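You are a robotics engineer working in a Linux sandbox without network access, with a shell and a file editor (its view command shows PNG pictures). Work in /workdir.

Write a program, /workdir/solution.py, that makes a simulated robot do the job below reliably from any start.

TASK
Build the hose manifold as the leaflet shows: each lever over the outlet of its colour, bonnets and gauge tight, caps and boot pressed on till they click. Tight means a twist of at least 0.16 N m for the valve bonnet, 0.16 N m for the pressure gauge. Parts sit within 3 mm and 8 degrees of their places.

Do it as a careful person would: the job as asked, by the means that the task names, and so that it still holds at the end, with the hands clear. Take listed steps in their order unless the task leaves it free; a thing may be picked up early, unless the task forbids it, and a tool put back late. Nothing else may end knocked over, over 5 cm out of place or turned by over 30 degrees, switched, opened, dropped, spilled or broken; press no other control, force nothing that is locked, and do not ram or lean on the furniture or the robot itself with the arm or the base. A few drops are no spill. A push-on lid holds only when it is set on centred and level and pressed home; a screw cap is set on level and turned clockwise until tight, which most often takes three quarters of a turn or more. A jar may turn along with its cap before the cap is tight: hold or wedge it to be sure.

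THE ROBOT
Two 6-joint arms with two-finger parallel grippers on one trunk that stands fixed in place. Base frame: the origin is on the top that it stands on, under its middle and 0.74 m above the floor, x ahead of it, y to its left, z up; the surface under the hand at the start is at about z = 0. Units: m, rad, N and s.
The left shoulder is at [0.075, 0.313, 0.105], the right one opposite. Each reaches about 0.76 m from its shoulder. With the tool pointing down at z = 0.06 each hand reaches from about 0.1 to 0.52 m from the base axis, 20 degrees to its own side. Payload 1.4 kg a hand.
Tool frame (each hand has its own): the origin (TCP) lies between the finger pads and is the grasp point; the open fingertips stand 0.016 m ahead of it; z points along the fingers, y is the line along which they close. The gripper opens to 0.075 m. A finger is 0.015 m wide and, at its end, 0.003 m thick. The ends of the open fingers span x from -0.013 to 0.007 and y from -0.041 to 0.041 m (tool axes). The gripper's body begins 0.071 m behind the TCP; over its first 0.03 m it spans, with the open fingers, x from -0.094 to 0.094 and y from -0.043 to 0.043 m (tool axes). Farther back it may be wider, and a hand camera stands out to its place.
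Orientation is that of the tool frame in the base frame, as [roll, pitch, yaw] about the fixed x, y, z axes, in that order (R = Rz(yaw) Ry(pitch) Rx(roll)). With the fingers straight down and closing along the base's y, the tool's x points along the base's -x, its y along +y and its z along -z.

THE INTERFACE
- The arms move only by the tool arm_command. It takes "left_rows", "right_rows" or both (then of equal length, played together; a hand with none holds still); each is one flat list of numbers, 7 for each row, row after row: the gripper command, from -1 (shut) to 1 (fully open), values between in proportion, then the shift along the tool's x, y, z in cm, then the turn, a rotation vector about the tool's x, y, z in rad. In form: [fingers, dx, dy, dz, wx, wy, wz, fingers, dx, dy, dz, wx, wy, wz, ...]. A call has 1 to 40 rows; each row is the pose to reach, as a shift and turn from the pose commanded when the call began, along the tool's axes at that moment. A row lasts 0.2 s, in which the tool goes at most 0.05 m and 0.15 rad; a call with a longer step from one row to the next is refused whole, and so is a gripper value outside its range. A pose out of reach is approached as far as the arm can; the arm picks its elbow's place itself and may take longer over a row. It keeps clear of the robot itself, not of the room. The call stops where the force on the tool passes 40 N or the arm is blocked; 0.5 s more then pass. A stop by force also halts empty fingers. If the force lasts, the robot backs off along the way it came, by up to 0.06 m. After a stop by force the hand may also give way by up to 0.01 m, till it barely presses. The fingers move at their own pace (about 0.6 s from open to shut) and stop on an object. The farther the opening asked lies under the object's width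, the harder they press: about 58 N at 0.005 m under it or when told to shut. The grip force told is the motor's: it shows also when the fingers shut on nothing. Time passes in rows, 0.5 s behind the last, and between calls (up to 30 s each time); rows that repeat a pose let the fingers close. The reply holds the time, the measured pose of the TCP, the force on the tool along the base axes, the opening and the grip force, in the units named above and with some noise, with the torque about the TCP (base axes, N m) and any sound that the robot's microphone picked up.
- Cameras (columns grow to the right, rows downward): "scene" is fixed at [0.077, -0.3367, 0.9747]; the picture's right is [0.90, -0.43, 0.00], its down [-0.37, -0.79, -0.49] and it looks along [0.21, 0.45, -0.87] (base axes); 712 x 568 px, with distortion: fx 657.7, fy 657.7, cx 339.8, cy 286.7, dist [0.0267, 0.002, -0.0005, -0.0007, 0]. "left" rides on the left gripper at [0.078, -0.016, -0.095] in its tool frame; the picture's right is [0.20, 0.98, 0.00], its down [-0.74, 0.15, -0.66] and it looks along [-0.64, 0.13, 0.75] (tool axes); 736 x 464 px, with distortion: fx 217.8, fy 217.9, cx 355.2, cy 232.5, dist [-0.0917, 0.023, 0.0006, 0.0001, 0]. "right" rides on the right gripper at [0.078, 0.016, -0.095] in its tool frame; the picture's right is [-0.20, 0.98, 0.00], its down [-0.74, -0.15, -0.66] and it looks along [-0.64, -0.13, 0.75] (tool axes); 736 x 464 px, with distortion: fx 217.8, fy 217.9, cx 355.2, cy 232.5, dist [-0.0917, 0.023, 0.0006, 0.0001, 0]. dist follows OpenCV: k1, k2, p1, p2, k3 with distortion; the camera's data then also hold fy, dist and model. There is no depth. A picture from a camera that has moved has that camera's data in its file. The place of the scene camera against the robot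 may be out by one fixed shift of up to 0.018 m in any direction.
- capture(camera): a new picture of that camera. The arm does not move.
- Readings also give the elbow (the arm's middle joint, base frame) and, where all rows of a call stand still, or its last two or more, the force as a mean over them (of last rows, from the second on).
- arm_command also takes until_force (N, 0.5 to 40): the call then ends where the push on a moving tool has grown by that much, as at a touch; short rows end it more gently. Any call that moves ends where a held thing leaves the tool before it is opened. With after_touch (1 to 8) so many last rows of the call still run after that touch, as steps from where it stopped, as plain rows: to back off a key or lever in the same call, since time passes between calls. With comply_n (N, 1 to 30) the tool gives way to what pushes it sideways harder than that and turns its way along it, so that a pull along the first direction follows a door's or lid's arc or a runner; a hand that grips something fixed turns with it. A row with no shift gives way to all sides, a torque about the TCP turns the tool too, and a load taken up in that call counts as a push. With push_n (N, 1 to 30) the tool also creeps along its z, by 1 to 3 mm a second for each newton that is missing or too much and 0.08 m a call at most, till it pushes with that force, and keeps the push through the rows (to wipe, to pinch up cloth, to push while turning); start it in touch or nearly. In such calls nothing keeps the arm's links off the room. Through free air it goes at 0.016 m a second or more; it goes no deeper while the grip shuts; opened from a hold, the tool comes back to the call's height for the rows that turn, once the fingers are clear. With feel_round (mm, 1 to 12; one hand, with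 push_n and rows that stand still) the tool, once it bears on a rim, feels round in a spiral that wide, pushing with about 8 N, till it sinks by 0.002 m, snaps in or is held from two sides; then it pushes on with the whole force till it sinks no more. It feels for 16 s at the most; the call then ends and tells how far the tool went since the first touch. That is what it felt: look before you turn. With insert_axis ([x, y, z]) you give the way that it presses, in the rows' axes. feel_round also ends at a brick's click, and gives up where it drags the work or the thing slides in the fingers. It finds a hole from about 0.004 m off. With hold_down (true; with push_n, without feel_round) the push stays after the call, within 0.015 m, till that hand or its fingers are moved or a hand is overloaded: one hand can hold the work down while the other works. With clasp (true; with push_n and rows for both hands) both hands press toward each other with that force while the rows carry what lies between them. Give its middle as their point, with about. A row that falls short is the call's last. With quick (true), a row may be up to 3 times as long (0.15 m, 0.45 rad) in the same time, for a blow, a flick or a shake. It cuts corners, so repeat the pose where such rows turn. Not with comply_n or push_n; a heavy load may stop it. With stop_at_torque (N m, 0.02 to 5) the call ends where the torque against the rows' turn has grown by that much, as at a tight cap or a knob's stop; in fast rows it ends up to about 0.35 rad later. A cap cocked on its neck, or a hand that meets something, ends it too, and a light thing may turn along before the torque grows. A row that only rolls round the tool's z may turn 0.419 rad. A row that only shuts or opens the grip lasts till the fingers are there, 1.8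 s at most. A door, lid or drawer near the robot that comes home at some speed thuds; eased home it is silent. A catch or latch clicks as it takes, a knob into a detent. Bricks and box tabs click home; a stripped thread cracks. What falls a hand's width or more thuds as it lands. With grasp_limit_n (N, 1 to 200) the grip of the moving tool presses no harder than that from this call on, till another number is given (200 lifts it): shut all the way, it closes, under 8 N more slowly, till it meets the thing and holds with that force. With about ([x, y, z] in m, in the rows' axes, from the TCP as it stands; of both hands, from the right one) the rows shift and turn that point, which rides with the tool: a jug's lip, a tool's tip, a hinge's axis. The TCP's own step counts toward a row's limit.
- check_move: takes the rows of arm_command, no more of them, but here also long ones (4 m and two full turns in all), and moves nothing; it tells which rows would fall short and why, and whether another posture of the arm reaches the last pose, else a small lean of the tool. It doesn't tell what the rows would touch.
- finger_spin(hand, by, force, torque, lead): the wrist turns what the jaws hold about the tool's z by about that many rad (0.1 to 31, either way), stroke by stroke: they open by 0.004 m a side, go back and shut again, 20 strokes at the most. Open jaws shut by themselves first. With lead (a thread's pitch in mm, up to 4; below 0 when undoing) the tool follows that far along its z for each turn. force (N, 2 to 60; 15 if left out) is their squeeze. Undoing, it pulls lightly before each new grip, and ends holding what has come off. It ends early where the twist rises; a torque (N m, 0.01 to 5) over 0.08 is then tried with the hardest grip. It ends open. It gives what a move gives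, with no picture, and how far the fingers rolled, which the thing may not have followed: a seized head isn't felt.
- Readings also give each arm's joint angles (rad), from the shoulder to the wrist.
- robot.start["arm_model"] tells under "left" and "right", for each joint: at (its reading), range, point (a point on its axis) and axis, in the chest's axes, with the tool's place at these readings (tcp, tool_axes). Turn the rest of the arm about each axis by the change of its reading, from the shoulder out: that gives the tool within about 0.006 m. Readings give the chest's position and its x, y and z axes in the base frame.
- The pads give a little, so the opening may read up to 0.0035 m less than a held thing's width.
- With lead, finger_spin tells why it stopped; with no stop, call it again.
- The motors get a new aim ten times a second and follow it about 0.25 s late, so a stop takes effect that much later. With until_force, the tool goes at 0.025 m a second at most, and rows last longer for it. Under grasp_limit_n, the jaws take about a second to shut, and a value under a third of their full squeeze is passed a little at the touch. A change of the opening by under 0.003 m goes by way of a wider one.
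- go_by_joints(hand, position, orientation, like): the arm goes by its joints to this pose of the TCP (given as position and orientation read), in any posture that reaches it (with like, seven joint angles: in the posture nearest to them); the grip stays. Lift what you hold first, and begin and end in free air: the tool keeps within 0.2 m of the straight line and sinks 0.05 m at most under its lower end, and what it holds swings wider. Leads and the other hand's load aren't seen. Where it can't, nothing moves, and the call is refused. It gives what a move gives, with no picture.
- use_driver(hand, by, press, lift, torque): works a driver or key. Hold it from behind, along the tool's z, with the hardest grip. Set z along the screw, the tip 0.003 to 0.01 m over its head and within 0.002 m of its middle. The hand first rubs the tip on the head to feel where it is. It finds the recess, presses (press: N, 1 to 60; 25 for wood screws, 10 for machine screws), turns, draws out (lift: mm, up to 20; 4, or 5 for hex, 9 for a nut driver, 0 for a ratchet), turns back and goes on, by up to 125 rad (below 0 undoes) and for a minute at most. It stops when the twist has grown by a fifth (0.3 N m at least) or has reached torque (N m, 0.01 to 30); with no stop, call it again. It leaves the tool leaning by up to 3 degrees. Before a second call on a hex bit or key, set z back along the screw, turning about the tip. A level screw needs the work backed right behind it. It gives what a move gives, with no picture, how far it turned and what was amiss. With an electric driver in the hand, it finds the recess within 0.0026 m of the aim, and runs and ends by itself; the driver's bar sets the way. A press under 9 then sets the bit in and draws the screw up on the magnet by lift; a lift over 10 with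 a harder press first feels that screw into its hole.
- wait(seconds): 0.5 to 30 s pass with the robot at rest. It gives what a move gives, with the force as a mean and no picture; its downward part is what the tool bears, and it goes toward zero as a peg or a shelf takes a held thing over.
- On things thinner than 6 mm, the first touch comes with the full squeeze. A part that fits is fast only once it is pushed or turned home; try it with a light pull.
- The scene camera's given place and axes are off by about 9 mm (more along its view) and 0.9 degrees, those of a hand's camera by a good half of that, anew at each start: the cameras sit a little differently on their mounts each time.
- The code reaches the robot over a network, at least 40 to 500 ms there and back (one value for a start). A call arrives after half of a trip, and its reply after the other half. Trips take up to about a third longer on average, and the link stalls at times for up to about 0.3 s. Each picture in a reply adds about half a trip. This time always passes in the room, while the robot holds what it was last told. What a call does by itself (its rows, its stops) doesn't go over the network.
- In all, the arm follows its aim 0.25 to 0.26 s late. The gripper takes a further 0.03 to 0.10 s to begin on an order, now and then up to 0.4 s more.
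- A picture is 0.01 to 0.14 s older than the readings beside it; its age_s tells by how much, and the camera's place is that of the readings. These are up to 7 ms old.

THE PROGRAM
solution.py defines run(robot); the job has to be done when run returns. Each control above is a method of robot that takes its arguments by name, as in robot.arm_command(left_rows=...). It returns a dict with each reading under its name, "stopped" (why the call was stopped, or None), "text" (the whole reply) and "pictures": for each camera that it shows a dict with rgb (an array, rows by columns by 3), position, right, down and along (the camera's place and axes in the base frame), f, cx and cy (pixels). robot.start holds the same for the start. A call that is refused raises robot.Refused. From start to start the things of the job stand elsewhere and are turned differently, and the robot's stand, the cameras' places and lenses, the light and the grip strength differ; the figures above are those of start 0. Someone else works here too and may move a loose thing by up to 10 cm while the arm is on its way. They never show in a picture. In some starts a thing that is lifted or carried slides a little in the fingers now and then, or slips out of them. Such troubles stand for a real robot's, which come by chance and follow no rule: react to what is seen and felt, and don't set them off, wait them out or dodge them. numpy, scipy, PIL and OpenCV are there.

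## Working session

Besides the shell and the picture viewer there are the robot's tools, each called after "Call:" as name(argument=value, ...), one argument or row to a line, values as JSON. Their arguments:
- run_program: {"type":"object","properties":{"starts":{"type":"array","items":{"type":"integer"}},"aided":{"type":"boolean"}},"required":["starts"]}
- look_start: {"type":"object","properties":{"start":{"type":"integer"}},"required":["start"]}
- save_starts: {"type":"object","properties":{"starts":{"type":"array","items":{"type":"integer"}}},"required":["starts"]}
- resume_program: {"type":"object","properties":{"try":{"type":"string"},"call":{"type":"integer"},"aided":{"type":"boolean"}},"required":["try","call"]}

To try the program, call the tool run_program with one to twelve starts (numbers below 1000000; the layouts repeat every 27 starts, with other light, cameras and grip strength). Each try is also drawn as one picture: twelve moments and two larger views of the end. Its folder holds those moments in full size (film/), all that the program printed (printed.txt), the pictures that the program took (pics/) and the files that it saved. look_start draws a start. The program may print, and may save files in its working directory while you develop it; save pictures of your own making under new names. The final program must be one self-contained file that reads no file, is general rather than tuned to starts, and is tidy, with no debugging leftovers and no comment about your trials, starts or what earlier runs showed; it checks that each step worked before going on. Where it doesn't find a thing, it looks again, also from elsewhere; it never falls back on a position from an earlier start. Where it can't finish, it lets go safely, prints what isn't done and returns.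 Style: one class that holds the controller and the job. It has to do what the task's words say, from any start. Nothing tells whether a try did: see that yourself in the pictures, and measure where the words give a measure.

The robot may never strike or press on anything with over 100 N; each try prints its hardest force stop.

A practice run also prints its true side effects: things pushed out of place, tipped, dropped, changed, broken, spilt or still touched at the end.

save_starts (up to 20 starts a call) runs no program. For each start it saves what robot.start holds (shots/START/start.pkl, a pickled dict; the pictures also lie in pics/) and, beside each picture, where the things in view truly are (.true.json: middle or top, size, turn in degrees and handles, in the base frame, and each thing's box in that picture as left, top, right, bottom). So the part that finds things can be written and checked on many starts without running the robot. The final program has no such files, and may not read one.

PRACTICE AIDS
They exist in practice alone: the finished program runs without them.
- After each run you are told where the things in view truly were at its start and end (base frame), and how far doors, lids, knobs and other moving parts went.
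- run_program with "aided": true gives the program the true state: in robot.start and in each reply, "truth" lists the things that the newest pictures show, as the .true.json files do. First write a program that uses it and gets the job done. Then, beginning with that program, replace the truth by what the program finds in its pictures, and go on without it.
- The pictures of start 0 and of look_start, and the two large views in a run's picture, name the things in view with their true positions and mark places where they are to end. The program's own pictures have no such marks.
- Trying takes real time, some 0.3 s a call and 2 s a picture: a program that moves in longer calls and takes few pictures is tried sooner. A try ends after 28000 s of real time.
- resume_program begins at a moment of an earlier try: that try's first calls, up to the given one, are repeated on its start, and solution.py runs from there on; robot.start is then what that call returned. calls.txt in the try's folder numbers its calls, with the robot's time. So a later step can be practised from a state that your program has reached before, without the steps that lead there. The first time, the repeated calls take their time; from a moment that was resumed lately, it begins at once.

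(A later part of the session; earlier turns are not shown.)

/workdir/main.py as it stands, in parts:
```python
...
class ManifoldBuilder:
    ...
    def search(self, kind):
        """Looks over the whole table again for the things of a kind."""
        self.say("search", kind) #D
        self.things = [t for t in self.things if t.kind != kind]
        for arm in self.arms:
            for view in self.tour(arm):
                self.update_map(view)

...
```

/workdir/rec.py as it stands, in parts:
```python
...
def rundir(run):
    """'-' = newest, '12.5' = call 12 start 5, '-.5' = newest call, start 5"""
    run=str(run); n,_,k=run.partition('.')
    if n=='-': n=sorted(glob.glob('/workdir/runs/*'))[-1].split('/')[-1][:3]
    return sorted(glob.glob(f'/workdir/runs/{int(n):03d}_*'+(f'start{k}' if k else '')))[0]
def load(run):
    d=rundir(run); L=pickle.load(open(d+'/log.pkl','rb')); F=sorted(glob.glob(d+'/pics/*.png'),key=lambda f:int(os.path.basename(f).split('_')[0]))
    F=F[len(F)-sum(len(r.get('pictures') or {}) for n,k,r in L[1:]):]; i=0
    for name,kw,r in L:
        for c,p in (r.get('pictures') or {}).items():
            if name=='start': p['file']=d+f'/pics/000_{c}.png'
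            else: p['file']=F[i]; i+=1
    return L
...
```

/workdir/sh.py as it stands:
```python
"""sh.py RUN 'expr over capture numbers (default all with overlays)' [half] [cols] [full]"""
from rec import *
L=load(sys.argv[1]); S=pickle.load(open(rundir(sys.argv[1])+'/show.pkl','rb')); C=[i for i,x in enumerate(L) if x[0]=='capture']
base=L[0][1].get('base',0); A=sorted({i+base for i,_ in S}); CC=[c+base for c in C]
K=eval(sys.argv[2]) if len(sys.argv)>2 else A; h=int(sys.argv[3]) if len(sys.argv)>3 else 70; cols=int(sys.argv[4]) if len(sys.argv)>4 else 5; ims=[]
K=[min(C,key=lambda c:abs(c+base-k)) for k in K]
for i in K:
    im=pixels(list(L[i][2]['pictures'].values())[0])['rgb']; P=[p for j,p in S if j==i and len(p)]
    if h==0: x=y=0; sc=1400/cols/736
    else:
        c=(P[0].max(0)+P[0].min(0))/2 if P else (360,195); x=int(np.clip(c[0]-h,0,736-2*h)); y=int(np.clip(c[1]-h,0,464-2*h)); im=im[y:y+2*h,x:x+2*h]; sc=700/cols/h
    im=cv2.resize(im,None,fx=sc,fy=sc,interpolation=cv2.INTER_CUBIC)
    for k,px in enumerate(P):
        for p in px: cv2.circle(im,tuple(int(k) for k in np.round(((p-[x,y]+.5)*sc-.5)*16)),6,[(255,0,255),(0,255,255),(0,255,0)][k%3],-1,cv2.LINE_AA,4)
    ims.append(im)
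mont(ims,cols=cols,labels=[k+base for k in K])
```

```bash
cd /workdir && ls -d runs/031* && for d in runs/031_start*; do echo $d; ls $d | tr '\n' ' '; echo; du -sh $d; grep -c . $d/out.txt; tail -n 3 $d/out.txt; done; df -h . | tail -1; free -g
```

```text
runs/031_start0
runs/031_start1
runs/031_start2
runs/031_start3
runs/031_start5
runs/031_start6
runs/031_start0
lags.pkl log.pkl main_copy.txt out.txt pics printed.txt show.pkl solution.py state_bonnet_blue.pkl state_bonnet_green.pkl state_bonnet_yellow.pkl state_plug_blue.pkl state_plug_green.pkl state_plug_yellow.pkl state_ring_blue.pkl state_ring_green.pkl state_ring_yellow.pkl state_survey.pkl 
140M	runs/031_start0
483
1050    TOUCH left 2.2 r 0.53 [-0.5 2.9 0.2]
1051    width 0.0256 [3.7 0.0 1.8]
1053     held 0.40 [2.7 -0.4 1.1] axis [5.2 1.7]
runs/031_start1
calls.txt film film.png lags.pkl log.pkl main_copy.txt out.txt pics printed.txt show.pkl solution.py state_bonnet_blue.pkl state_bonnet_yellow.pkl state_cap_blue.pkl state_collar_blue.pkl state_collar_yellow.pkl state_lever_blue.pkl state_lever_yellow.pkl state_plug_blue.pkl state_plug_yellow.pkl state_ring_blue.pkl state_ring_yellow.pkl state_survey.pkl 
247M	runs/031_start1
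902
2195     TRUTH cap [0.393, 0.191, 0.118] 65 0 [0.111, 0.124]
2195 FAILED cap yellow the cap could not be mounted
2196 END ['green', 'port', 'yellow'] t=4895 real=6554
runs/031_start2
calls.txt film film.png lags.pkl log.pkl main_copy.txt out.txt pics printed.txt show.pkl solution.py state_bonnet_blue.pkl state_bonnet_green.pkl state_bonnet_yellow.pkl state_cap_blue.pkl state_collar_blue.pkl state_collar_green.pkl state_collar_yellow.pkl state_lever_blue.pkl state_lever_green.pkl state_lever_yellow.pkl state_plug_blue.pkl state_plug_green.pkl state_plug_yellow.pkl state_ring_blue.pkl state_ring_green.pkl state_ring_yellow.pkl state_survey.pkl 
247M	runs/031_start2
1060
2393 FAILED cap yellow the cap could not be mounted
2393 LIMIT
2394 END ['port', 'yellow'] t=4720 real=6546
runs/031_start3
calls.txt film film.png lags.pkl log.pkl main_copy.txt out.txt pics printed.txt show.pkl solution.py state_bonnet_blue.pkl state_bonnet_green.pkl state_bonnet_yellow.pkl state_boot_port.pkl state_collar_blue.pkl state_gauge_port.pkl state_plug_blue.pkl state_plug_green.pkl state_plug_yellow.pkl state_ring_blue.pkl state_ring_green.pkl state_ring_yellow.pkl state_survey.pkl 
174M	runs/031_start3
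1127
2208 FAILED collar yellow the collar could not be mounted
2208 LIMIT
2209 END ['yellow'] t=4408 real=5932
runs/031_start5
calls.txt film film.png lags.pkl log.pkl main_copy.txt out.txt pics printed.txt show.pkl solution.py state_bonnet_blue.pkl state_bonnet_green.pkl state_bonnet_yellow.pkl state_collar_blue.pkl state_collar_yellow.pkl state_plug_blue.pkl state_plug_green.pkl state_plug_yellow.pkl state_ring_blue.pkl state_ring_green.pkl state_ring_yellow.pkl state_survey.pkl 
284M	runs/031_start5
545
1670 FAILED collar green the collar could not be mounted
1670 LIMIT
1671 END ['port', 'green'] t=4425 real=5092
runs/031_start6
lags.pkl log.pkl main_copy.txt out.txt pics printed.txt show.pkl solution.py state_bonnet_yellow.pkl state_plug_green.pkl state_plug_yellow.pkl state_ring_yellow.pkl state_survey.pkl 
155M	runs/031_start6
378
1071    stroke 1.81 0.15 [-0.2 -2.7 -1.9]
1074       steer 1 [1.0 0.3 0.9]
1076    stroke 2.12 0.11 [-0.2 -2.0 -0.8]
/dev/vda        252G  3.5G   78G   5% /
               total        used        free      shared  buff/cache   available
Mem:               3           0           3           0           0           3
Swap:              0           0           0
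```

```bash
cd /workdir && cat runs/031_start0/printed.txt | tail -5; cat runs/031_start6/printed.txt | tail -5; ls -l --time-style=full-iso runs/031_start*/out.txt; dmesg 2>/dev/null | tail -5; for k in 0 1 2 3 5 6; do echo "--- $k"; grep -E "=====|FAILED" runs/031_start$k/out.txt | sed 's/===== //' | tr '\n' ';'; echo; done
```

```text
gauge: no gauge is within reach
gauge: no gauge is within reach
gauge: no gauge is within reach
gauge: no gauge is within reach
gauge: no gauge is within reach
plug: no plug is within reach
plug: no plug is within reach
plug: no plug is within reach
plug: no plug is within reach
plug: no plug is within reach
-rw-r--r-- 1 agent agent 20745 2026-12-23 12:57:11.338717689 +0000 runs/031_start0/out.txt
-rw-r--r-- 1 agent agent 40834 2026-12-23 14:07:11.134529081 +0000 runs/031_start1/out.txt
-rw-r--r-- 1 agent agent 47478 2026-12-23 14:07:26.362528397 +0000 runs/031_start2/out.txt
-rw-r--r-- 1 agent agent 48457 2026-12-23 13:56:49.702556989 +0000 runs/031_start3/out.txt
-rw-r--r-- 1 agent agent 23727 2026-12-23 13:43:10.178593792 +0000 runs/031_start5/out.txt
-rw-r--r-- 1 agent agent 16532 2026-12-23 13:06:11.198693444 +0000 runs/031_start6/out.txt
--- 0
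51 plug blue t=108 real=237;83 plug yellow t=186 real=282;115 plug green t=238 real=324;265 ring blue t=460 real=525;331 ring yellow t=542 real=606;367 ring green t=592 real=650;396 bonnet blue t=634 real=684;483 bonnet yellow t=858 real=962;603 bonnet green t=1115 real=1250;693 gauge port t=1339 real=1543;1037 FAILED gauge port the gauge could not be mounted;1037 collar blue t=2144 real=2182;
--- 1
51 plug blue t=117 real=244;72 plug yellow t=187 real=287;105 plug green t=246 real=336;460 FAILED plug green the plug could not be mounted;460 ring blue t=1253 real=1212;522 ring yellow t=1340 real=1288;555 bonnet blue t=1394 real=1340;637 bonnet yellow t=1616 real=1583;750 gauge port t=1884 real=1860;1097 FAILED gauge port the gauge could not be mounted;1097 collar blue t=2917 real=3936;1139 collar yellow t=2990 real=4007;1166 blue lever blue t=3044 real=4064;1223 yellow lever yellow t=3144 real=4154;1298 cap blue t=3302 real=4291;1344 cap yellow t=3383 real=4376;2195 FAILED cap yellow the cap could not be mounted;
--- 2
51 plug blue t=107 real=216;91 plug yellow t=193 real=268;114 plug green t=229 real=296;143 ring blue t=270 real=340;176 ring yellow t=314 real=383;222 ring green t=372 real=442;256 bonnet blue t=418 real=484;335 bonnet yellow t=624 real=688;411 bonnet green t=826 real=945;578 gauge port t=1217 real=1334;954 FAILED gauge port the gauge could not be mounted;954 collar blue t=2059 real=2005;988 collar yellow t=2106 real=2052;1021 collar green t=2153 real=2114;1081 blue lever blue t=2306 real=3486;1161 yellow lever yellow t=2457 real=3633;1242 green lever green t=2606 real=3765;1301 cap blue t=2723 real=3853;1323 cap yellow t=2760 real=3887;2393 FAILED cap yellow the cap could not be mounted;
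--- 3
51 plug blue t=115 real=227;168 plug yellow t=327 real=388;191 plug green t=366 real=425;216 ring blue t=409 real=464;250 ring yellow t=461 real=516;284 ring green t=516 real=565;315 bonnet blue t=567 real=611;424 bonnet yellow t=833 real=941;506 bonnet green t=1052 real=1198;591 gauge port t=1266 real=1443;869 boot port t=1789 real=1966;1115 collar blue t=2254 real=3700;1193 collar yellow t=2376 real=3826;2208 FAILED collar yellow the collar could not be mounted;
--- 5
51 plug blue t=121 real=229;75 plug yellow t=196 real=271;95 plug green t=233 real=304;129 ring blue t=290 real=355;186 ring yellow t=376 real=435;235 ring green t=451 real=510;342 bonnet blue t=642 real=642;424 bonnet yellow t=867 real=896;514 bonnet green t=1111 real=1177;644 gauge port t=1407 real=1520;1008 FAILED gauge port the gauge could not be mounted;1008 collar blue t=2466 real=3546;1091 collar yellow t=2684 real=3739;1306 collar green t=3273 real=4188;1670 FAILED collar green the collar could not be mounted;
--- 6
51 plug green t=103 real=217;82 plug yellow t=176 real=272;106 plug blue t=216 real=311;470 FAILED plug blue the plug could not be mounted;470 ring green t=1132 real=1169;749 FAILED ring green the ring could not be mounted;749 ring yellow t=1531 real=1550;907 bonnet yellow t=1796 real=1808;1016 gauge port t=2032 real=2041;
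```

```bash
cd /workdir && cat > tm.py <<'EOF'
from rec import *
import collections
for run in sys.argv[1:]:
    L=pickle.load(open(rundir(run)+'/log.pkl','rb')); C=collections.Counter(x[0] for x in L)
    rows=0;t=0;last=0;extra=collections.Counter();pics=0
    for name,kw,r in L[1:]:
        if r.get('pictures'): pics+=len(r['pictures'])
        if 'time' not in r: prev=name; continue
        n=len(kw.get('left_rows',kw.get('right_rows',[])))//7; rows+=n
        extra[prev if 'prev' in dir() else 0]+=r['time']-last-(0.2*n+0.5); last=r['time']; prev=name
    print(run,dict(C),'rows',rows,'pics',pics,'t',last,{k:round(v) for k,v in extra.items()})
EOF
python tm.py 31.1 31.2 31.3 31.5; sed -n 100,110p runs/031_start2/calls.txt | cut -c1-200
```

```text
31.1 {'start': 1, 'go_by_joints': 7, 'arm_command': 1701, 'capture': 488} rows 11755 pics 488 t 4894.8 {0: 0, 'go_by_joints': 3, 'arm_command': 640, 'capture': 1046}
31.2 {'start': 1, 'go_by_joints': 6, 'arm_command': 1849, 'capture': 539} rows 12716 pics 539 t 4719.8 {'arm_command': 458, 'go_by_joints': 2, 'capture': 789}
31.3 {'start': 1, 'go_by_joints': 6, 'arm_command': 1830, 'capture': 373} rows 10916 pics 373 t 4408.3 {'arm_command': 661, 'go_by_joints': 2, 'capture': 643}
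31.5 {'start': 1, 'go_by_joints': 5, 'arm_command': 1113, 'capture': 553} rows 11147 pics 553 t 4425.2 {'arm_command': 318, 'go_by_joints': 2, 'capture': 1316}
100 209.1 s arm_command
101 209.3 s capture
102 215.0 s arm_command
103 215.1 s capture
104 216.3 s arm_command
105 217.5 s arm_command
106 217.7 s capture
107 218.8 s arm_command
108 219.9 s arm_command
109 221.0 s arm_command
110 222.4 s arm_command
```

```bash
cd /workdir && cat > seg.sh <<'EOF'
#!/bin/sh
# seg.sh RUN.START from to [grep -v pattern]
r=$(printf %03d ${1%.*}); awk -v a=$2 -v b=$3 '$1>=a && $1<=b' runs/${r}_start${1#*.}/out.txt | grep -vE "${4:-^$}" | sed -E 's/ +/ /g'
EOF
chmod +x seg.sh; for k in 0 1 2 3 5 6; do head -5 runs/031_start$k/out.txt | grep -E "errors|things"; done; echo; ./seg.sh 31.0 693 800; echo; ./seg.sh 31.1 750 830 ; echo;  ./seg.sh 31.2 578 700; echo; ./seg.sh 31.5 644 700
```

```text
51 errors [8.3 -16.9 -5.7 5.7 -38.3 49.7] [-2.7 -4.3 -4.8 -4.2 -3.2 -1.8] [-7.3 -18.2 2.8 41.6 8.2 -50.7] [4.2 -4.1 4.4 -6.2 -4.7 0.8]
51 things plug 4.3 3.7 2.6 | ring 2.7 2.6 1.4 | bonnet 7.9 5.3 5.1 | gauge 3.7 | boot 5.9 | collar 8.1 4.8 3.3 | green lever 1.7 | yellow lever 3.5 | blue lever 6.2 | cap 6.9 5.6 3.6 0.5 | stand 5.8 | seat  | port 
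51 errors [18.1 -10.1 -11.8 -1.7 31.5 32.0] [1.1 0.8 1.8 -10.6 -8.2 -8.4] [-6.0 -4.8 -9.4 13.6 -11.5 39.6] [-6.4 -3.0 15.5 -8.5 4.9 2.7]
51 things plug 4.8 3.9 2.2 | ring 3.1 2.3 1.8 | bonnet 7.9 3.6 3.5 | gauge 1.5 | boot 9.6 | collar 8.2 7.1 3.9 | green lever 5.3 | yellow lever 3.3 | blue lever 2.6 | cap 8.5 5.9 4.5 0.7 | stand 6.0 | seat  | port 
51 errors [3.5 -9.1 -13.0 -22.4 -12.6 47.6] [-2.9 -5.0 3.8 -3.8 -5.1 -5.5] [-2.4 -0.8 -17.7 -3.9 14.9 21.3] [-3.4 0.3 -9.3 1.7 5.0 -2.8]
51 things plug 4.1 1.4 0.6 | ring 2.5 2.0 1.0 | bonnet 6.2 5.2 2.4 | gauge 0.9 | boot 3.2 | collar 6.7 3.9 3.7 | green lever 5.6 | yellow lever 3.4 | blue lever 3.6 | cap 9.7 3.8 3.7 | stand 5.4 | seat  | port 
51 errors [23.7 -10.1 -12.8 -17.5 -4.7 11.6] [0.6 1.2 -1.9 -1.0 9.2 -1.6] [-27.7 -16.4 5.9 21.0 -33.3 53.6] [-2.1 -2.1 6.8 -11.3 -2.7 -3.4]
51 things plug 4.7 3.8 2.1 | ring 2.6 2.3 1.9 | bonnet 5.9 5.7 3.7 | gauge 2.4 | boot 2.5 | collar 5.8 4.0 3.5 | green lever 2.0 | yellow lever 4.6 | blue lever 5.5 | cap 11.5 5.3 4.3 0.8 | stand 6.9 | seat  | port 
51 errors [25.7 4.2 -27.0 -29.3 26.6 12.0] [1.2 -1.9 5.1 -8.5 0.6 -6.5] [-1.2 8.1 -25.0 1.9 24.2 -31.1] [-1.4 0.8 10.5 -12.6 3.4 -4.7]
51 things plug 4.9 2.1 1.9 | ring 2.1 1.7 1.6 | bonnet 5.2 4.0 3.5 | gauge  | boot 4.2 | collar 6.0 2.1 | green lever 2.1 | yellow lever 4.4 | blue lever 3.8 | cap 9.1 7.2 6.4 | stand 7.0 | seat  | port 
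51 errors [-0.4 5.7 -13.1 48.3 -3.9 1.3] [4.2 -6.1 17.6 -0.8 -5.6 -5.2] [10.1 4.9 -16.7 63.6 25.7 18.1] [0.2 1.2 4.8 -9.5 -3.2 -6.9]
51 things plug 2.6 2.4 2.3 | ring 3.2 2.5 1.3 | bonnet 4.5 3.9 3.3 | gauge 0.7 | boot 6.8 | collar 8.1 6.5 4.0 | green lever 0.6 | yellow lever 4.3 | blue lever 5.9 | cap 11.7 6.9 3.1 0.6 | stand 5.8 | seat  | port 

693 station 0.64 [-2.4 -1.0 -0.0]
693 CHECK bonnet 0.69 [0.3 -0.6 0.7] heading 0.0 fast 0.69 0.67 0.16 0.12 0.06 0.01 -0.01
693 TRUTH bonnet [0.441, 0.267, 0.073] 104 0 [0.062, 0.084]
693 == checkpoint bonnet_green
693 ===== gauge port t=1339 real=1543
693 pick gauge left [258.3 119.2 37.3] yaw 0 tilt 17 skew 0 room 43 direct
696 look1 [2.9 1.5 0.0] 0.82
698 look2 [0.9 -0.1 0.0] 0.84 depth z 0.7
700 steer 2 [-0.8 0.5 0.3]
701 width 0.0432 [6.8 -0.1 21.7]
703 held 0.65 [6.3 0.1 21.3] axis [-8.1 13.5]
705 held 0.73 [6.6 0.0 21.6] axis [-10.2 8.4]
705 station 0.89 [-2.1 -2.2 -0.0]
708 steer 3 [0.2 -0.2 1.5]
709 held 0.64 [6.6 0.3 21.5] axis [-17.0 19.1]
709 station 0.93 [1.3 -0.1 0.0]
716 steer 7 [0.2 0.8 -2.4]
717 peck gauge 79 0 (0, 0) [-0.9 -0.5 -1.7] lag [36.5]
718 lift 0.006661 0.00154
719 screw gauge 15 -15
720 >> heard: crash, thud
720 steer 0 [-1.4 0.9 -0.3]
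721 >> heard: thud, thud, thud, thud
721 TROUBLE the fingers lost the gauge
725 station 0.00 [0.0 0.0 0.0]
725 CHECK gauge 0.04 [0.1 -0.6 -3.6] heading 0.0 0.04 0.04
725 search gauge
772 TROUBLE no gauge is within reach
777 station 0.00 [0.0 0.0 0.0]
777 CHECK gauge 0.06 [-0.1 0.2 4.5] heading 0.0 0.04 0.06
777 search gauge

750 station 0.72 [0.8 2.0 -0.0]
750 CHECK bonnet 0.65 [0.1 -0.6 -0.1] heading 0.0 fast 0.65 0.62 0.16 0.15 0.06 0.01 0.00
750 TRUTH bonnet [0.394, 0.191, 0.073] 70 0 [0.062, 0.084]
750 == checkpoint bonnet_yellow
750 ===== gauge port t=1884 real=1860
750 pick gauge left [148.8 236.2 37.3] yaw -60 tilt 11 skew 0 room 1 direct
753 look1 [0.8 -1.2 0.0] 0.86
755 look2 [-0.0 -0.1 0.0] 0.83 depth z -0.5
760 steer 5 [-0.2 -0.6 1.2]
761 width 0.0301 [-3.5 11.2 18.9]
762 TROUBLE the fingers did not get hold of the gauge
767 station 0.00 [0.0 0.0 0.0]
767 CHECK gauge 0.02 [0.1 0.2 10.6] heading 0.0 -0.02 0.02
767 pick gauge left [148.9 236.2 37.3] yaw -60 tilt 11 skew 0 room 1 direct
769 not seen
769 pick gauge left [600.2 4.1 29.8] yaw -32 tilt 46 skew 0 room 14 relay
771 not seen
771 search gauge
818 pick gauge left [599.8 5.0 29.8] yaw -27 tilt 43 skew 0 room 8 relay
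820 TROUBLE the arm was stopped on its way
825 station 0.00 [0.0 0.0 0.0]
825 CHECK gauge -0.01 [-0.0 -0.0 1.2] heading 0.0 -0.01 -0.02
825 pick gauge left [599.8 5.0 29.8] yaw -27 tilt 43 skew 0 room 8 relay
827 not seen
827 search gauge

578 station 0.55 [-0.8 1.7 -0.0]
578 CHECK bonnet 0.64 [0.6 -0.3 0.2] heading 0.0 fast 0.64 0.62 0.16 0.14 0.04 0.03 -0.00
578 TRUTH bonnet [0.406, 0.342, 0.073] -112 0 [0.062, 0.084]
578 == checkpoint bonnet_green
578 ===== gauge port t=1217 real=1334
578 pick gauge left [224.1 5.2 37.3] yaw 0 tilt 11 skew 0 room 35 direct
581 look1 [0.4 -3.2 0.0] 0.75
583 look2 [1.5 -1.2 0.0] 0.82 depth z 3.0
586 steer 3 [0.2 -0.5 -0.2]
587 width 0.0431 [3.3 -0.5 23.0]
589 held 0.65 [2.7 0.0 21.5] axis [-14.6 21.9]
591 held 0.70 [2.2 -0.2 21.2] axis [-69.7 -1.4]
591 station 0.46 [1.0 0.1 0.0]
592 steer 1 [-0.7 -0.7 0.6]
593 held 0.68 [2.0 -0.2 21.1] axis [-88.0 12.6]
593 station 0.96 [-4.8 -4.3 -0.0]
600 steer 7 [0.2 0.1 -0.9]
601 peck gauge 79 0 (0, 0) [-1.0 -0.4 -1.7] lag [37.3]
602 lift 0.006679 0.003566
603 held 0.71 [2.0 -0.6 21.2] axis [-58.1 53.4]
603 station 1.00 [0.4 1.8 0.0]
606 steer 3 [-0.0 0.3 1.1]
607 peck gauge 79 1 (0, 0) [-0.2 -0.3 -1.6] lag [34.9]
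608 lift 0.006586 0.00493
612 steer 4 [0.3 -0.0 -0.1]
613 peck gauge 79 2 (1, 0) [0.0 0.0 -1.7] lag [36.9]
614 lift 0.006656 0.004328
619 steer 5 [0.0 -0.1 -0.1]
620 peck gauge 79 3 (-1, 0) [-1.6 -0.6 -1.7] lag [33.6]
621 lift 0.006731 0.003168
623 steer 2 [0.2 0.1 0.6]
624 peck gauge 79 4 (2, 0) [1.6 0.2 -1.9] lag [36.5]
625 lift 0.0069 0.002063
626 held 0.71 [1.9 -0.8 21.1] axis [-68.5 47.0]
626 station 0.94 [0.5 0.0 0.0]
629 steer 3 [0.3 -0.2 -0.8]
630 peck gauge 79 5 (-2, 0) [-2.6 0.3 -1.9] lag [35.4]
631 lift 0.006916 0.006317
633 steer 2 [0.2 0.4 -0.6]
634 peck gauge 79 6 (0.5, 0.8) [0.0 -0.0 -1.9] lag [32.1]
635 lift 0.006861 0.001154
636 screw gauge 15 -15
637 >> heard: crash, thud
637 steer 0 [-1.5 0.3 0.4]
638 >> heard: thud, thud, thud
638 TROUBLE the fingers lost the gauge
642 station 0.00 [0.0 0.0 0.0]
642 CHECK gauge 0.05 [-0.1 0.1 6.3] heading 0.0 0.01 0.05
642 search gauge
689 TROUBLE no gauge is within reach
694 station 0.00 [0.0 0.0 0.0]
694 CHECK gauge 0.06 [-0.1 0.2 9.5] heading 0.0 -0.01 0.06
694 search gauge

644 station 0.72 [-0.3 0.5 -0.0]
644 CHECK bonnet 0.77 [0.2 0.4 -0.3] heading 0.0 fast 0.77 0.77 0.22 0.22 0.07 0.03 0.03
644 TRUTH bonnet [0.401, 0.302, 0.073] -131 0 [0.062, 0.084]
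644 == checkpoint bonnet_green
644 ===== gauge port t=1407 real=1520
644 search gauge
691 TROUBLE no gauge is within reach
696 station 0.00 [0.0 0.0 0.0]
696 CHECK gauge 0.01 [0.1 0.0 7.4] heading 0.0 -0.01 0.01
696 search gauge
```

```bash
cd /workdir && ./seg.sh 31.3 591 700 "steer|station"; ./seg.sh 31.3 840 1115 "steer|station|lift"; python sh.py 31.2 '[589,591,593,603,626]' 90 5; cp v/a.png v/b.png; python sh.py 31.3 '[k for k in A if 595<k<650][:10]' 90 5
```

```text
591 CHECK bonnet 0.46 [0.1 0.5 0.2] heading 0.0 fast 0.46 0.44 0.16 0.15 0.04 0.00 -0.00
591 TRUTH bonnet [0.414, 0.294, 0.073] 28 0 [0.062, 0.084]
591 == checkpoint bonnet_green
591 ===== gauge port t=1266 real=1443
591 pick gauge left [267.2 374.9 37.3] yaw 0 tilt 11 skew 0 room 37 direct
594 look1 [0.9 0.4 0.0] 0.74
596 look2 failed
598 look1 [0.7 0.6 0.0] 0.72
600 look2 failed
600 look2 [-0.0 0.0 0.0] 0.72 depth z 1.3
603 width 0.0429 [3.5 0.1 22.1]
605 held 0.76 [3.1 0.9 21.7] axis [9.6 2.7]
607 held 0.87 [3.0 1.1 21.7] axis [-44.3 13.8]
609 held 0.87 [3.1 1.1 21.7] axis [-39.3 12.9]
613 peck gauge 79 0 (0, 0) [3.7 -0.5 -6.1] lag [24.5]
614 lift 0.01108 0.001099
615 screw gauge 15 -15
619 stroke 0.08 0.10 [0.2 0.1 -1.7]
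623 stroke 0.16 0.09 [-0.2 -0.1 -1.8]
629 stroke 0.24 0.12 [-0.0 -0.0 -2.5]
635 stroke 0.32 0.13 [-0.3 0.2 -1.0]
639 stroke 0.40 0.09 [-0.5 0.5 -1.7]
645 stroke 0.48 0.07 [0.2 -0.1 -2.6]
651 stroke 0.56 0.11 [-0.3 0.3 -2.0]
657 stroke 0.64 0.06 [-0.2 0.3 -2.8]
662 stroke 0.72 0.11 [-0.6 0.2 0.8]
666 stroke 0.80 0.13 [0.3 -0.4 -0.5]
672 stroke 0.88 0.14 [-0.6 0.3 -1.2]
678 stroke 0.96 0.09 [-0.4 0.2 -3.3]
683 stroke 1.04 0.11 [-0.2 0.2 -0.6]
687 stroke 1.12 0.09 [0.8 -0.0 -0.6]
691 stroke 1.20 0.09 [-0.3 0.2 -2.1]
696 stroke 1.28 0.09 [0.1 0.0 -2.0]
844 stroke 3.79 0.13 [0.5 -0.1 0.5]
848 stroke 3.87 0.16 [-0.8 0.4 -0.1]
852 >> stopped in row 5 (left hand): the torque grew by the amount asked; the commanded pose is now the measured one
853 more 0.11 0.3
854 more 0.40 0.8
855 more 0.41 2.7
856 more 0.36 4.5
857 more 0.39 6.5
858 more 0.44 8.3
858 stroke 3.93 0.44 [-0.8 0.1 -0.5]
862 >> stopped in row 4 (left hand): the torque grew by the amount asked; the commanded pose is now the measured one
863 more 0.06 -0.1
864 more 0.37 0.4
865 more 0.62 0.5
865 tight after 3.94 turns
869 CHECK gauge 0.29 [0.3 -0.0 1.1] heading 0.0 fast 0.29 0.29
869 == checkpoint gauge_port
869 ===== boot port t=1789 real=1966
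869 pick boot left [178.1 -63.9 9.9] yaw 0 tilt 14 skew 0 room 47 direct
872 look1 [2.4 -3.6 -0.0] 0.78
874 look2 [0.3 -1.1 0.0] 0.72 depth z 3.3
876 width 0.0539 [1.2 -0.0 9.5]
878 held 0.60 [3.1 0.9 6.0] axis [15.2 11.4]
880 held 0.67 [3.1 0.9 6.0] axis [-57.2 16.0]
883 held 0.62 [3.1 0.8 6.0] axis [-4.3 22.4]
885 peck boot 106 0 (0, 0) [-0.2 -0.0 -2.3] lag [40.1]
887 held 0.63 [3.1 0.8 6.0] axis [4.4 14.4]
891 peck boot 106 1 (0, 0) [1.2 -0.0 -3.3] lag [36.4]
900 peck boot 106 2 (1, 0) [2.8 -0.4 -5.0] lag [31.9]
906 peck boot 106 3 (-1, 0) [-1.0 0.1 -2.0] lag [41.1]
913 peck boot 106 4 (2, 0) [2.1 -0.5 -4.2] lag [36.7]
915 held 0.63 [3.2 0.8 6.0] axis [11.7 12.8]
921 peck boot 106 5 (-2, 0) [-2.3 0.9 -1.9] lag [41.1]
927 peck boot 106 6 (0.5, 0.8) [1.4 0.1 -4.3] lag [31.5]
934 peck boot 106 7 (0.5, -0.8) [1.1 -0.4 -4.0] lag [34.1]
939 peck boot 106 8 (-1, 0.8) [0.3 0.7 -3.6] lag [34.5]
944 peck boot 106 9 (-1, -0.8) [-1.5 -0.8 -2.1] lag [38.2]
949 peck boot 106 10 (3, 0) [3.1 -0.1 -4.3] lag [31.2]
958 peck boot 106 11 (-3, 0) [-3.0 0.4 -1.7] lag [41.6]
958 TROUBLE the boot would not go on
959 put down boot [220.0 580.0 0.0] 0
961 held 0.62 [3.1 0.8 6.0] axis [13.8 7.5]
963 touch 0.005899 0.003341 [219.7 578.7 9.5]
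964 touch 0.005899 0.0001291 [219.7 578.8 9.3]
970 CHECK boot 0.01 [0.1 -0.0 -2.0] heading 0.0 0.01 -0.01 -0.02
970 pick boot left [217.8 577.8 9.9] yaw 0 tilt 14 skew 0 room 62 direct
972 look1 [1.2 0.1 -0.0] 0.95
974 look2 [0.8 1.8 0.0] 0.82 depth z 3.0
977 width 0.0539 [1.8 0.1 8.2]
979 held 0.65 [4.0 1.1 5.0] axis [4.1 -12.9]
981 held 0.72 [4.0 1.2 5.1] axis [-31.6 8.4]
984 held 0.61 [4.1 1.2 5.1] axis [-19.1 -4.9]
990 peck boot 106 0 (0, 0) [1.7 -0.9 -5.0] lag [33.0]
991 lowered [2.2 0.2 88.1]
992 press 8 [502.1 189.0 91.9] [1.1, 0.2, 8.8]
994 >> heard: snap
994 press 13 [502.3 188.8 90.5] [-7.2, 2.3, 11.6]
998 CHECK boot 0.24 [0.3 0.3 -1.6] heading 0.0 fast 0.24 0.21 0.05
998 search boot
1045 TROUBLE no boot is within reach
1050 CHECK boot 0.62 [0.4 -0.8 -3.2] heading 0.0 0.62 0.17 0.07
1059 width 0.0539 [2.2 -0.0 8.7]
1060 held 0.82 [1.6 1.0 8.9] axis [15.3 2.4]
1061 press 8 [498.2 189.7 94.3] [1.5, -1.0, 10.1]
1063 press 13 [497.8 189.7 93.5] [-4.7, 1.7, 11.4]
1065 press 18 [497.6 190.5 93.0] [-0.9, -0.3, 19.4]
1067 press 23 [496.3 190.5 91.4] [-2.6, 0.9, 22.5]
1069 press 28 [495.2 190.5 86.2] [-3.1, 0.3, 25.9]
1070 TROUBLE the boot did not click
1071 >> heard: pop
1071 put down boot [220.0 580.0 0.0] 0
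1073 held 0.70 [1.3 1.0 8.7] axis [17.6 1.3]
1075 touch 0.005854 0.002156 [217.8 576.9 12.0]
1081 CHECK boot 0.01 [0.1 0.2 -2.2] heading 0.0 0.01 -0.00 -0.01
1081 pick boot left [217.2 578.2 9.9] yaw 0 tilt 14 skew 0 room 62 direct
1083 look1 [1.7 1.1 -0.0] 0.93
1085 look2 [0.3 1.5 0.0] 0.84 depth z 2.8
1087 width 0.0539 [1.0 -0.1 8.6]
1089 held 0.61 [3.0 1.2 5.5] axis [15.9 -18.9]
1091 held 0.68 [3.0 1.2 5.5] axis [-25.1 5.8]
1094 held 0.65 [3.0 1.3 5.5] axis [-28.3 -15.6]
1102 peck boot 106 0 (0, 0) [-0.6 -0.3 -2.8] lag [39.0]
1104 held 0.65 [3.0 1.4 5.4] axis [-0.4 -18.9]
1107 peck boot 106 1 (0, 0) [2.3 -0.3 -6.0] lag [29.7]
1108 lowered [2.5 1.0 87.5]
1109 press 8 [501.5 188.9 91.2] [5.3, -0.8, 12.1]
1111 >> heard: snap
1111 press 13 [501.7 189.5 89.8] [1.3, -0.8, 14.5]
1115 CHECK boot 0.30 [0.3 -0.0 -1.9] heading 0.0 fast 0.30 0.29 0.06
1115 == checkpoint boot_port
1115 ===== collar blue t=2254 real=3700
1115 pick collar left [305.8 -94.4 4.5] yaw 0 tilt 11 skew 0 room 28 direct
```

View /workdir/v/b.png

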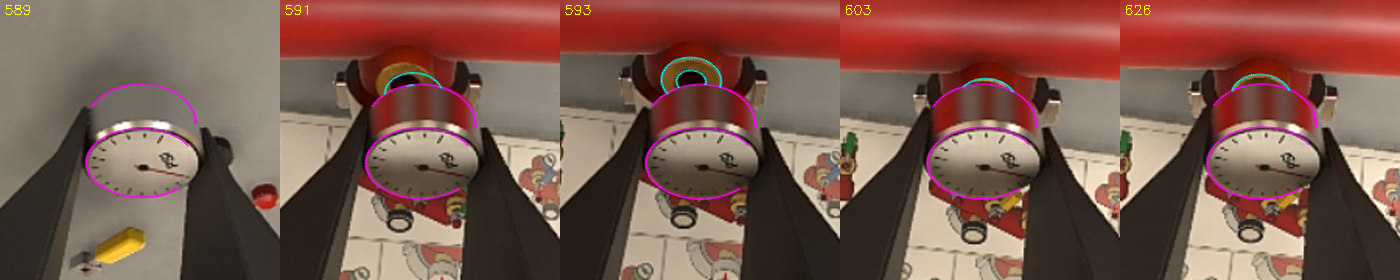

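```bash
cd /workdir && cat > pk.py <<'EOF'
import re,sys,glob,collections
D=collections.defaultdict(list)
for f in sorted(sum([glob.glob(f'runs/{int(a):03d}_*/out.txt') for a in sys.argv[1].split(',')],[])):
    k=f.split('start')[1].split('/')[0]; cur=None
    for l in open(f):
        m=re.match(r'(\d+)\s+peck (.*?) (\d+) (\d+) \(.*\) \[(.*?)\] lag \[(.*)\]',l)
        if m:
            kind=m[2].split()[-1]
            if m[4]=='0': cur=[]; D[kind+m[3]].append((k,m[1],cur))
            cur.append([float(x) for x in m[5].split()]+[float(m[6])])
for key,v in D.items():
    if len(sys.argv)>2 and not re.search(sys.argv[2],key): continue
    one=[c for k,n,c in v if len(c)==1]
    print(key,'n',len(v),'first-time',len(one),' '.join('%.0f'%c[0][2] for c in one))
    seen=collections.Counter()
    for k,n,c in v:
        if len(c)>1:
            seen[k]+=1
            if seen[k]<=3: print('   ',k,n,' '.join('%.1f,%.1f,%.1f'%tuple(p[:3]) for p in c))
EOF
python pk.py 31
```

```text
plug72 n 18 first-time 11 -9 -5 -8 -8 -8 -6 -8 -10 -9 -8 -7
    0 101 -0.9,0.9,-4.4 -0.6,0.1,-6.0
    0 169 0.1,-0.1,2.1 0.7,0.3,1.0 2.2,-0.5,1.0 -0.6,-0.3,1.3 2.0,0.1,1.2 -2.2,-0.3,1.7 0.4,0.9,1.4 1.8,-1.7,1.7 -1.1,1.3,1.4 -1.2,-0.3,1.5 2.6,0.7,1.5 -1.9,1.4,1.8
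    1 87 -1.2,0.7,-4.3 -1.3,0.8,-4.3 1.3,-1.1,-6.9
    2 70 -1.1,0.3,-2.9 -1.1,-0.0,-3.1 1.8,0.4,-5.8
    2 131 -1.2,-0.6,-3.1 -1.1,0.2,-3.1 1.3,-0.2,-7.7
    3 67 -0.7,0.4,-2.8 -0.6,-0.1,-2.5 -0.0,-0.1,-2.7 -1.4,1.0,-2.2 1.4,0.2,-3.1 -2.6,0.8,-3.5 -1.1,0.7,-4.2 -1.1,-0.9,-4.2 -0.6,1.4,-4.4 -2.5,-0.0,-3.6 1.8,-0.7,-4.1 -3.5,1.8,-3.0
    3 209 -0.7,0.3,-2.6 1.8,0.4,-7.7
ring111 n 17 first-time 10 -10 -12 -8 -9 -10 -10 -6 -10 -10 -8
    0 295 -0.4,-0.5,-1.6 -0.6,0.1,-10.7
    1 492 -1.0,0.5,-0.3 -0.9,0.5,-0.3 0.9,-1.0,0.8 -1.4,0.7,-9.7
    2 200 0.0,0.3,-0.5 0.2,0.4,-0.6 0.6,-0.0,0.1 -0.5,0.8,-9.3
    5 166 -0.5,0.4,1.3 -0.7,0.9,-10.8
    5 213 -0.1,-0.2,0.2 -0.4,0.6,0.1 0.5,0.4,0.4 -2.1,1.0,-9.8
    6 593 0.1,-0.2,-1.3 2.0,0.3,-1.0 1.7,0.1,-1.0 -0.0,0.2,-1.5 1.8,0.4,-0.9 -1.3,0.4,-2.3 1.1,0.7,-1.0 1.0,-1.0,-1.0 -1.0,0.3,-2.1 -0.4,-0.6,-1.4 1.0,-0.4,-0.9 -3.6,0.4,-13.6
    6 860 0.0,0.1,-0.7 -0.7,-0.0,-1.6 0.2,-0.4,-1.3 -0.8,0.1,-2.1 0.3,0.2,-1.4 -2.3,-0.2,-9.0
ring90 n 17 first-time 16 -8 -8 -10 -9 -9 -11 -10 -9 -10 -10 -10 -10 -9 -11 -8 -10
    0 309 -0.3,0.9,-1.1 -1.1,1.3,-4.2 -1.2,1.3,-11.0
bonnet93 n 15 first-time 14 -9 -10 -5 -8 -8 -8 -8 -6 -9 -9 -7 -7 -8 -7
    0 504 -0.2,0.2,-5.0 -0.4,0.0,-6.1
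bonnet72 n 15 first-time 12 -3 -5 -5 -4 -5 -4 -5 -6 -5 -3 -3 -5
    1 668 0.9,-0.5,-4.1 0.9,0.1,-4.2 0.8,0.0,-5.1
    3 349 1.0,-1.1,-3.0 1.5,-1.0,-2.3
    5 543 -1.0,0.3,-2.8 0.3,-0.0,-2.7 0.0,0.5,-2.8 -0.1,0.0,-3.0 -0.1,0.5,-3.0 -0.4,-0.3,-3.7
gauge79 n 4 first-time 3 -2 -6 -4
    2 601 -1.0,-0.4,-1.7 -0.2,-0.3,-1.6 0.0,0.0,-1.7 -1.6,-0.6,-1.7 1.6,0.2,-1.9 -2.6,0.3,-1.9 0.0,-0.0,-1.9
collar111 n 15 first-time 14 -11 -10 -11 -9 -11 -10 -9 -11 -9 -11 -11 -11 -8 -9
    3 1139 0.1,0.7,-4.0 0.3,0.4,-4.5 0.9,-0.6,-3.7 -0.6,0.6,-3.6 2.0,-1.5,-2.6 -1.5,1.1,-3.8 1.0,0.7,-4.8 0.4,-0.9,-3.4 0.1,1.0,-9.1
collar90 n 15 first-time 9 -4 -6 -5 -5 -5 -7 -7 -4 -4
    3 1323 0.3,-0.1,1.4 0.5,0.6,1.3 1.1,0.1,1.2 -0.3,-0.3,1.4 1.2,-0.0,1.3 -0.8,0.3,1.5 0.9,0.5,1.3 0.8,-0.8,1.5 -0.5,0.9,1.4 -0.4,-0.2,1.6 1.1,-0.0,1.3 -0.9,0.4,1.6
    3 1474 0.9,-0.2,0.8 0.9,-0.8,0.6 0.9,-0.5,0.6 -0.5,-0.1,0.9 1.3,-0.3,0.8 -0.7,0.4,1.0 1.2,0.7,0.8 0.8,-1.0,0.6 -0.2,0.6,0.9 -0.5,-0.4,0.9 1.5,-0.3,0.9 -0.6,0.2,0.9
    3 1646 0.5,-0.4,0.8 0.5,-0.3,0.9 1.3,-0.3,0.5 -0.0,0.0,0.6 1.3,-0.1,0.6 -0.5,0.4,0.7 1.0,0.3,0.8 0.7,-0.7,0.6 0.1,1.0,0.7 -0.4,-0.6,0.9 0.9,-0.3,0.6 -1.5,0.6,0.8
lever120 n 5 first-time 5 -9 -8 -11 -9 -10
lever111 n 5 first-time 4 -7 -8 -9 -11
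    2 1235 0.3,0.3,-1.7 -1.1,0.3,-7.9
cap120 n 16 first-time 3 -7 -8 -8
    1 1326 -0.7,-0.3,0.3 -0.1,0.2,0.1 0.4,-0.6,0.8 -0.4,0.2,-6.4
    1 1456 -0.3,-0.3,4.6 0.7,0.3,4.8 0.8,-0.0,5.0 0.8,0.2,5.1 1.5,-0.1,5.0 1.4,-0.2,4.9 1.9,0.1,5.0 1.8,-0.5,5.1 2.4,-0.0,5.1 3.8,-1.4,4.7 5.8,-1.9,4.5 7.3,-2.9,4.0
    1 1585 0.5,0.2,5.2 0.7,-0.5,5.3 0.7,-0.7,5.3 0.6,-0.3,5.4 1.5,-0.3,5.5 2.1,-0.7,5.4 3.2,-0.5,5.1 4.0,-1.2,5.0 5.0,-1.9,4.7 6.5,-2.1,4.6 8.2,-2.9,4.2 10.1,-2.7,4.1
    2 1461 0.6,-0.1,4.4 -0.1,0.3,4.5 1.1,-1.2,4.5 -0.7,0.5,4.9 4.7,-0.1,4.2 2.2,0.1,3.9 1.5,0.3,3.8 1.6,-0.5,3.8 -0.7,0.3,4.2 -0.8,0.2,4.5 2.7,-0.7,4.0 2.0,-0.7,4.0
    2 1634 0.7,-0.2,5.4 1.5,1.1,5.3 1.4,0.3,5.5 1.1,0.1,5.6 1.3,-0.5,5.6 -0.3,0.6,4.9 -0.1,0.7,4.9 0.2,0.1,4.9 0.1,0.5,4.9 0.1,-0.4,5.3 0.4,-0.0,5.1 0.8,0.3,5.0
    2 1816 0.8,-0.4,3.5 0.8,-0.4,3.5 0.9,-0.6,3.5 1.0,-0.5,3.5 2.5,-0.0,3.6 -1.0,-0.4,3.6 0.9,-0.5,3.4 0.6,-0.3,3.6 0.5,-0.4,3.3 0.3,-0.3,3.6 0.9,-0.9,3.6 -0.3,-0.2,3.4
boot106 n 3 first-time 1 -5
    3 885 -0.2,-0.0,-2.3 1.2,-0.0,-3.3 2.8,-0.4,-5.0 -1.0,0.1,-2.0 2.1,-0.5,-4.2 -2.3,0.9,-1.9 1.4,0.1,-4.3 1.1,-0.4,-4.0 0.3,0.7,-3.6 -1.5,-0.8,-2.1 3.1,-0.1,-4.3 -3.0,0.4,-1.7
    3 1102 -0.6,-0.3,-2.8 2.3,-0.3,-6.0
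```

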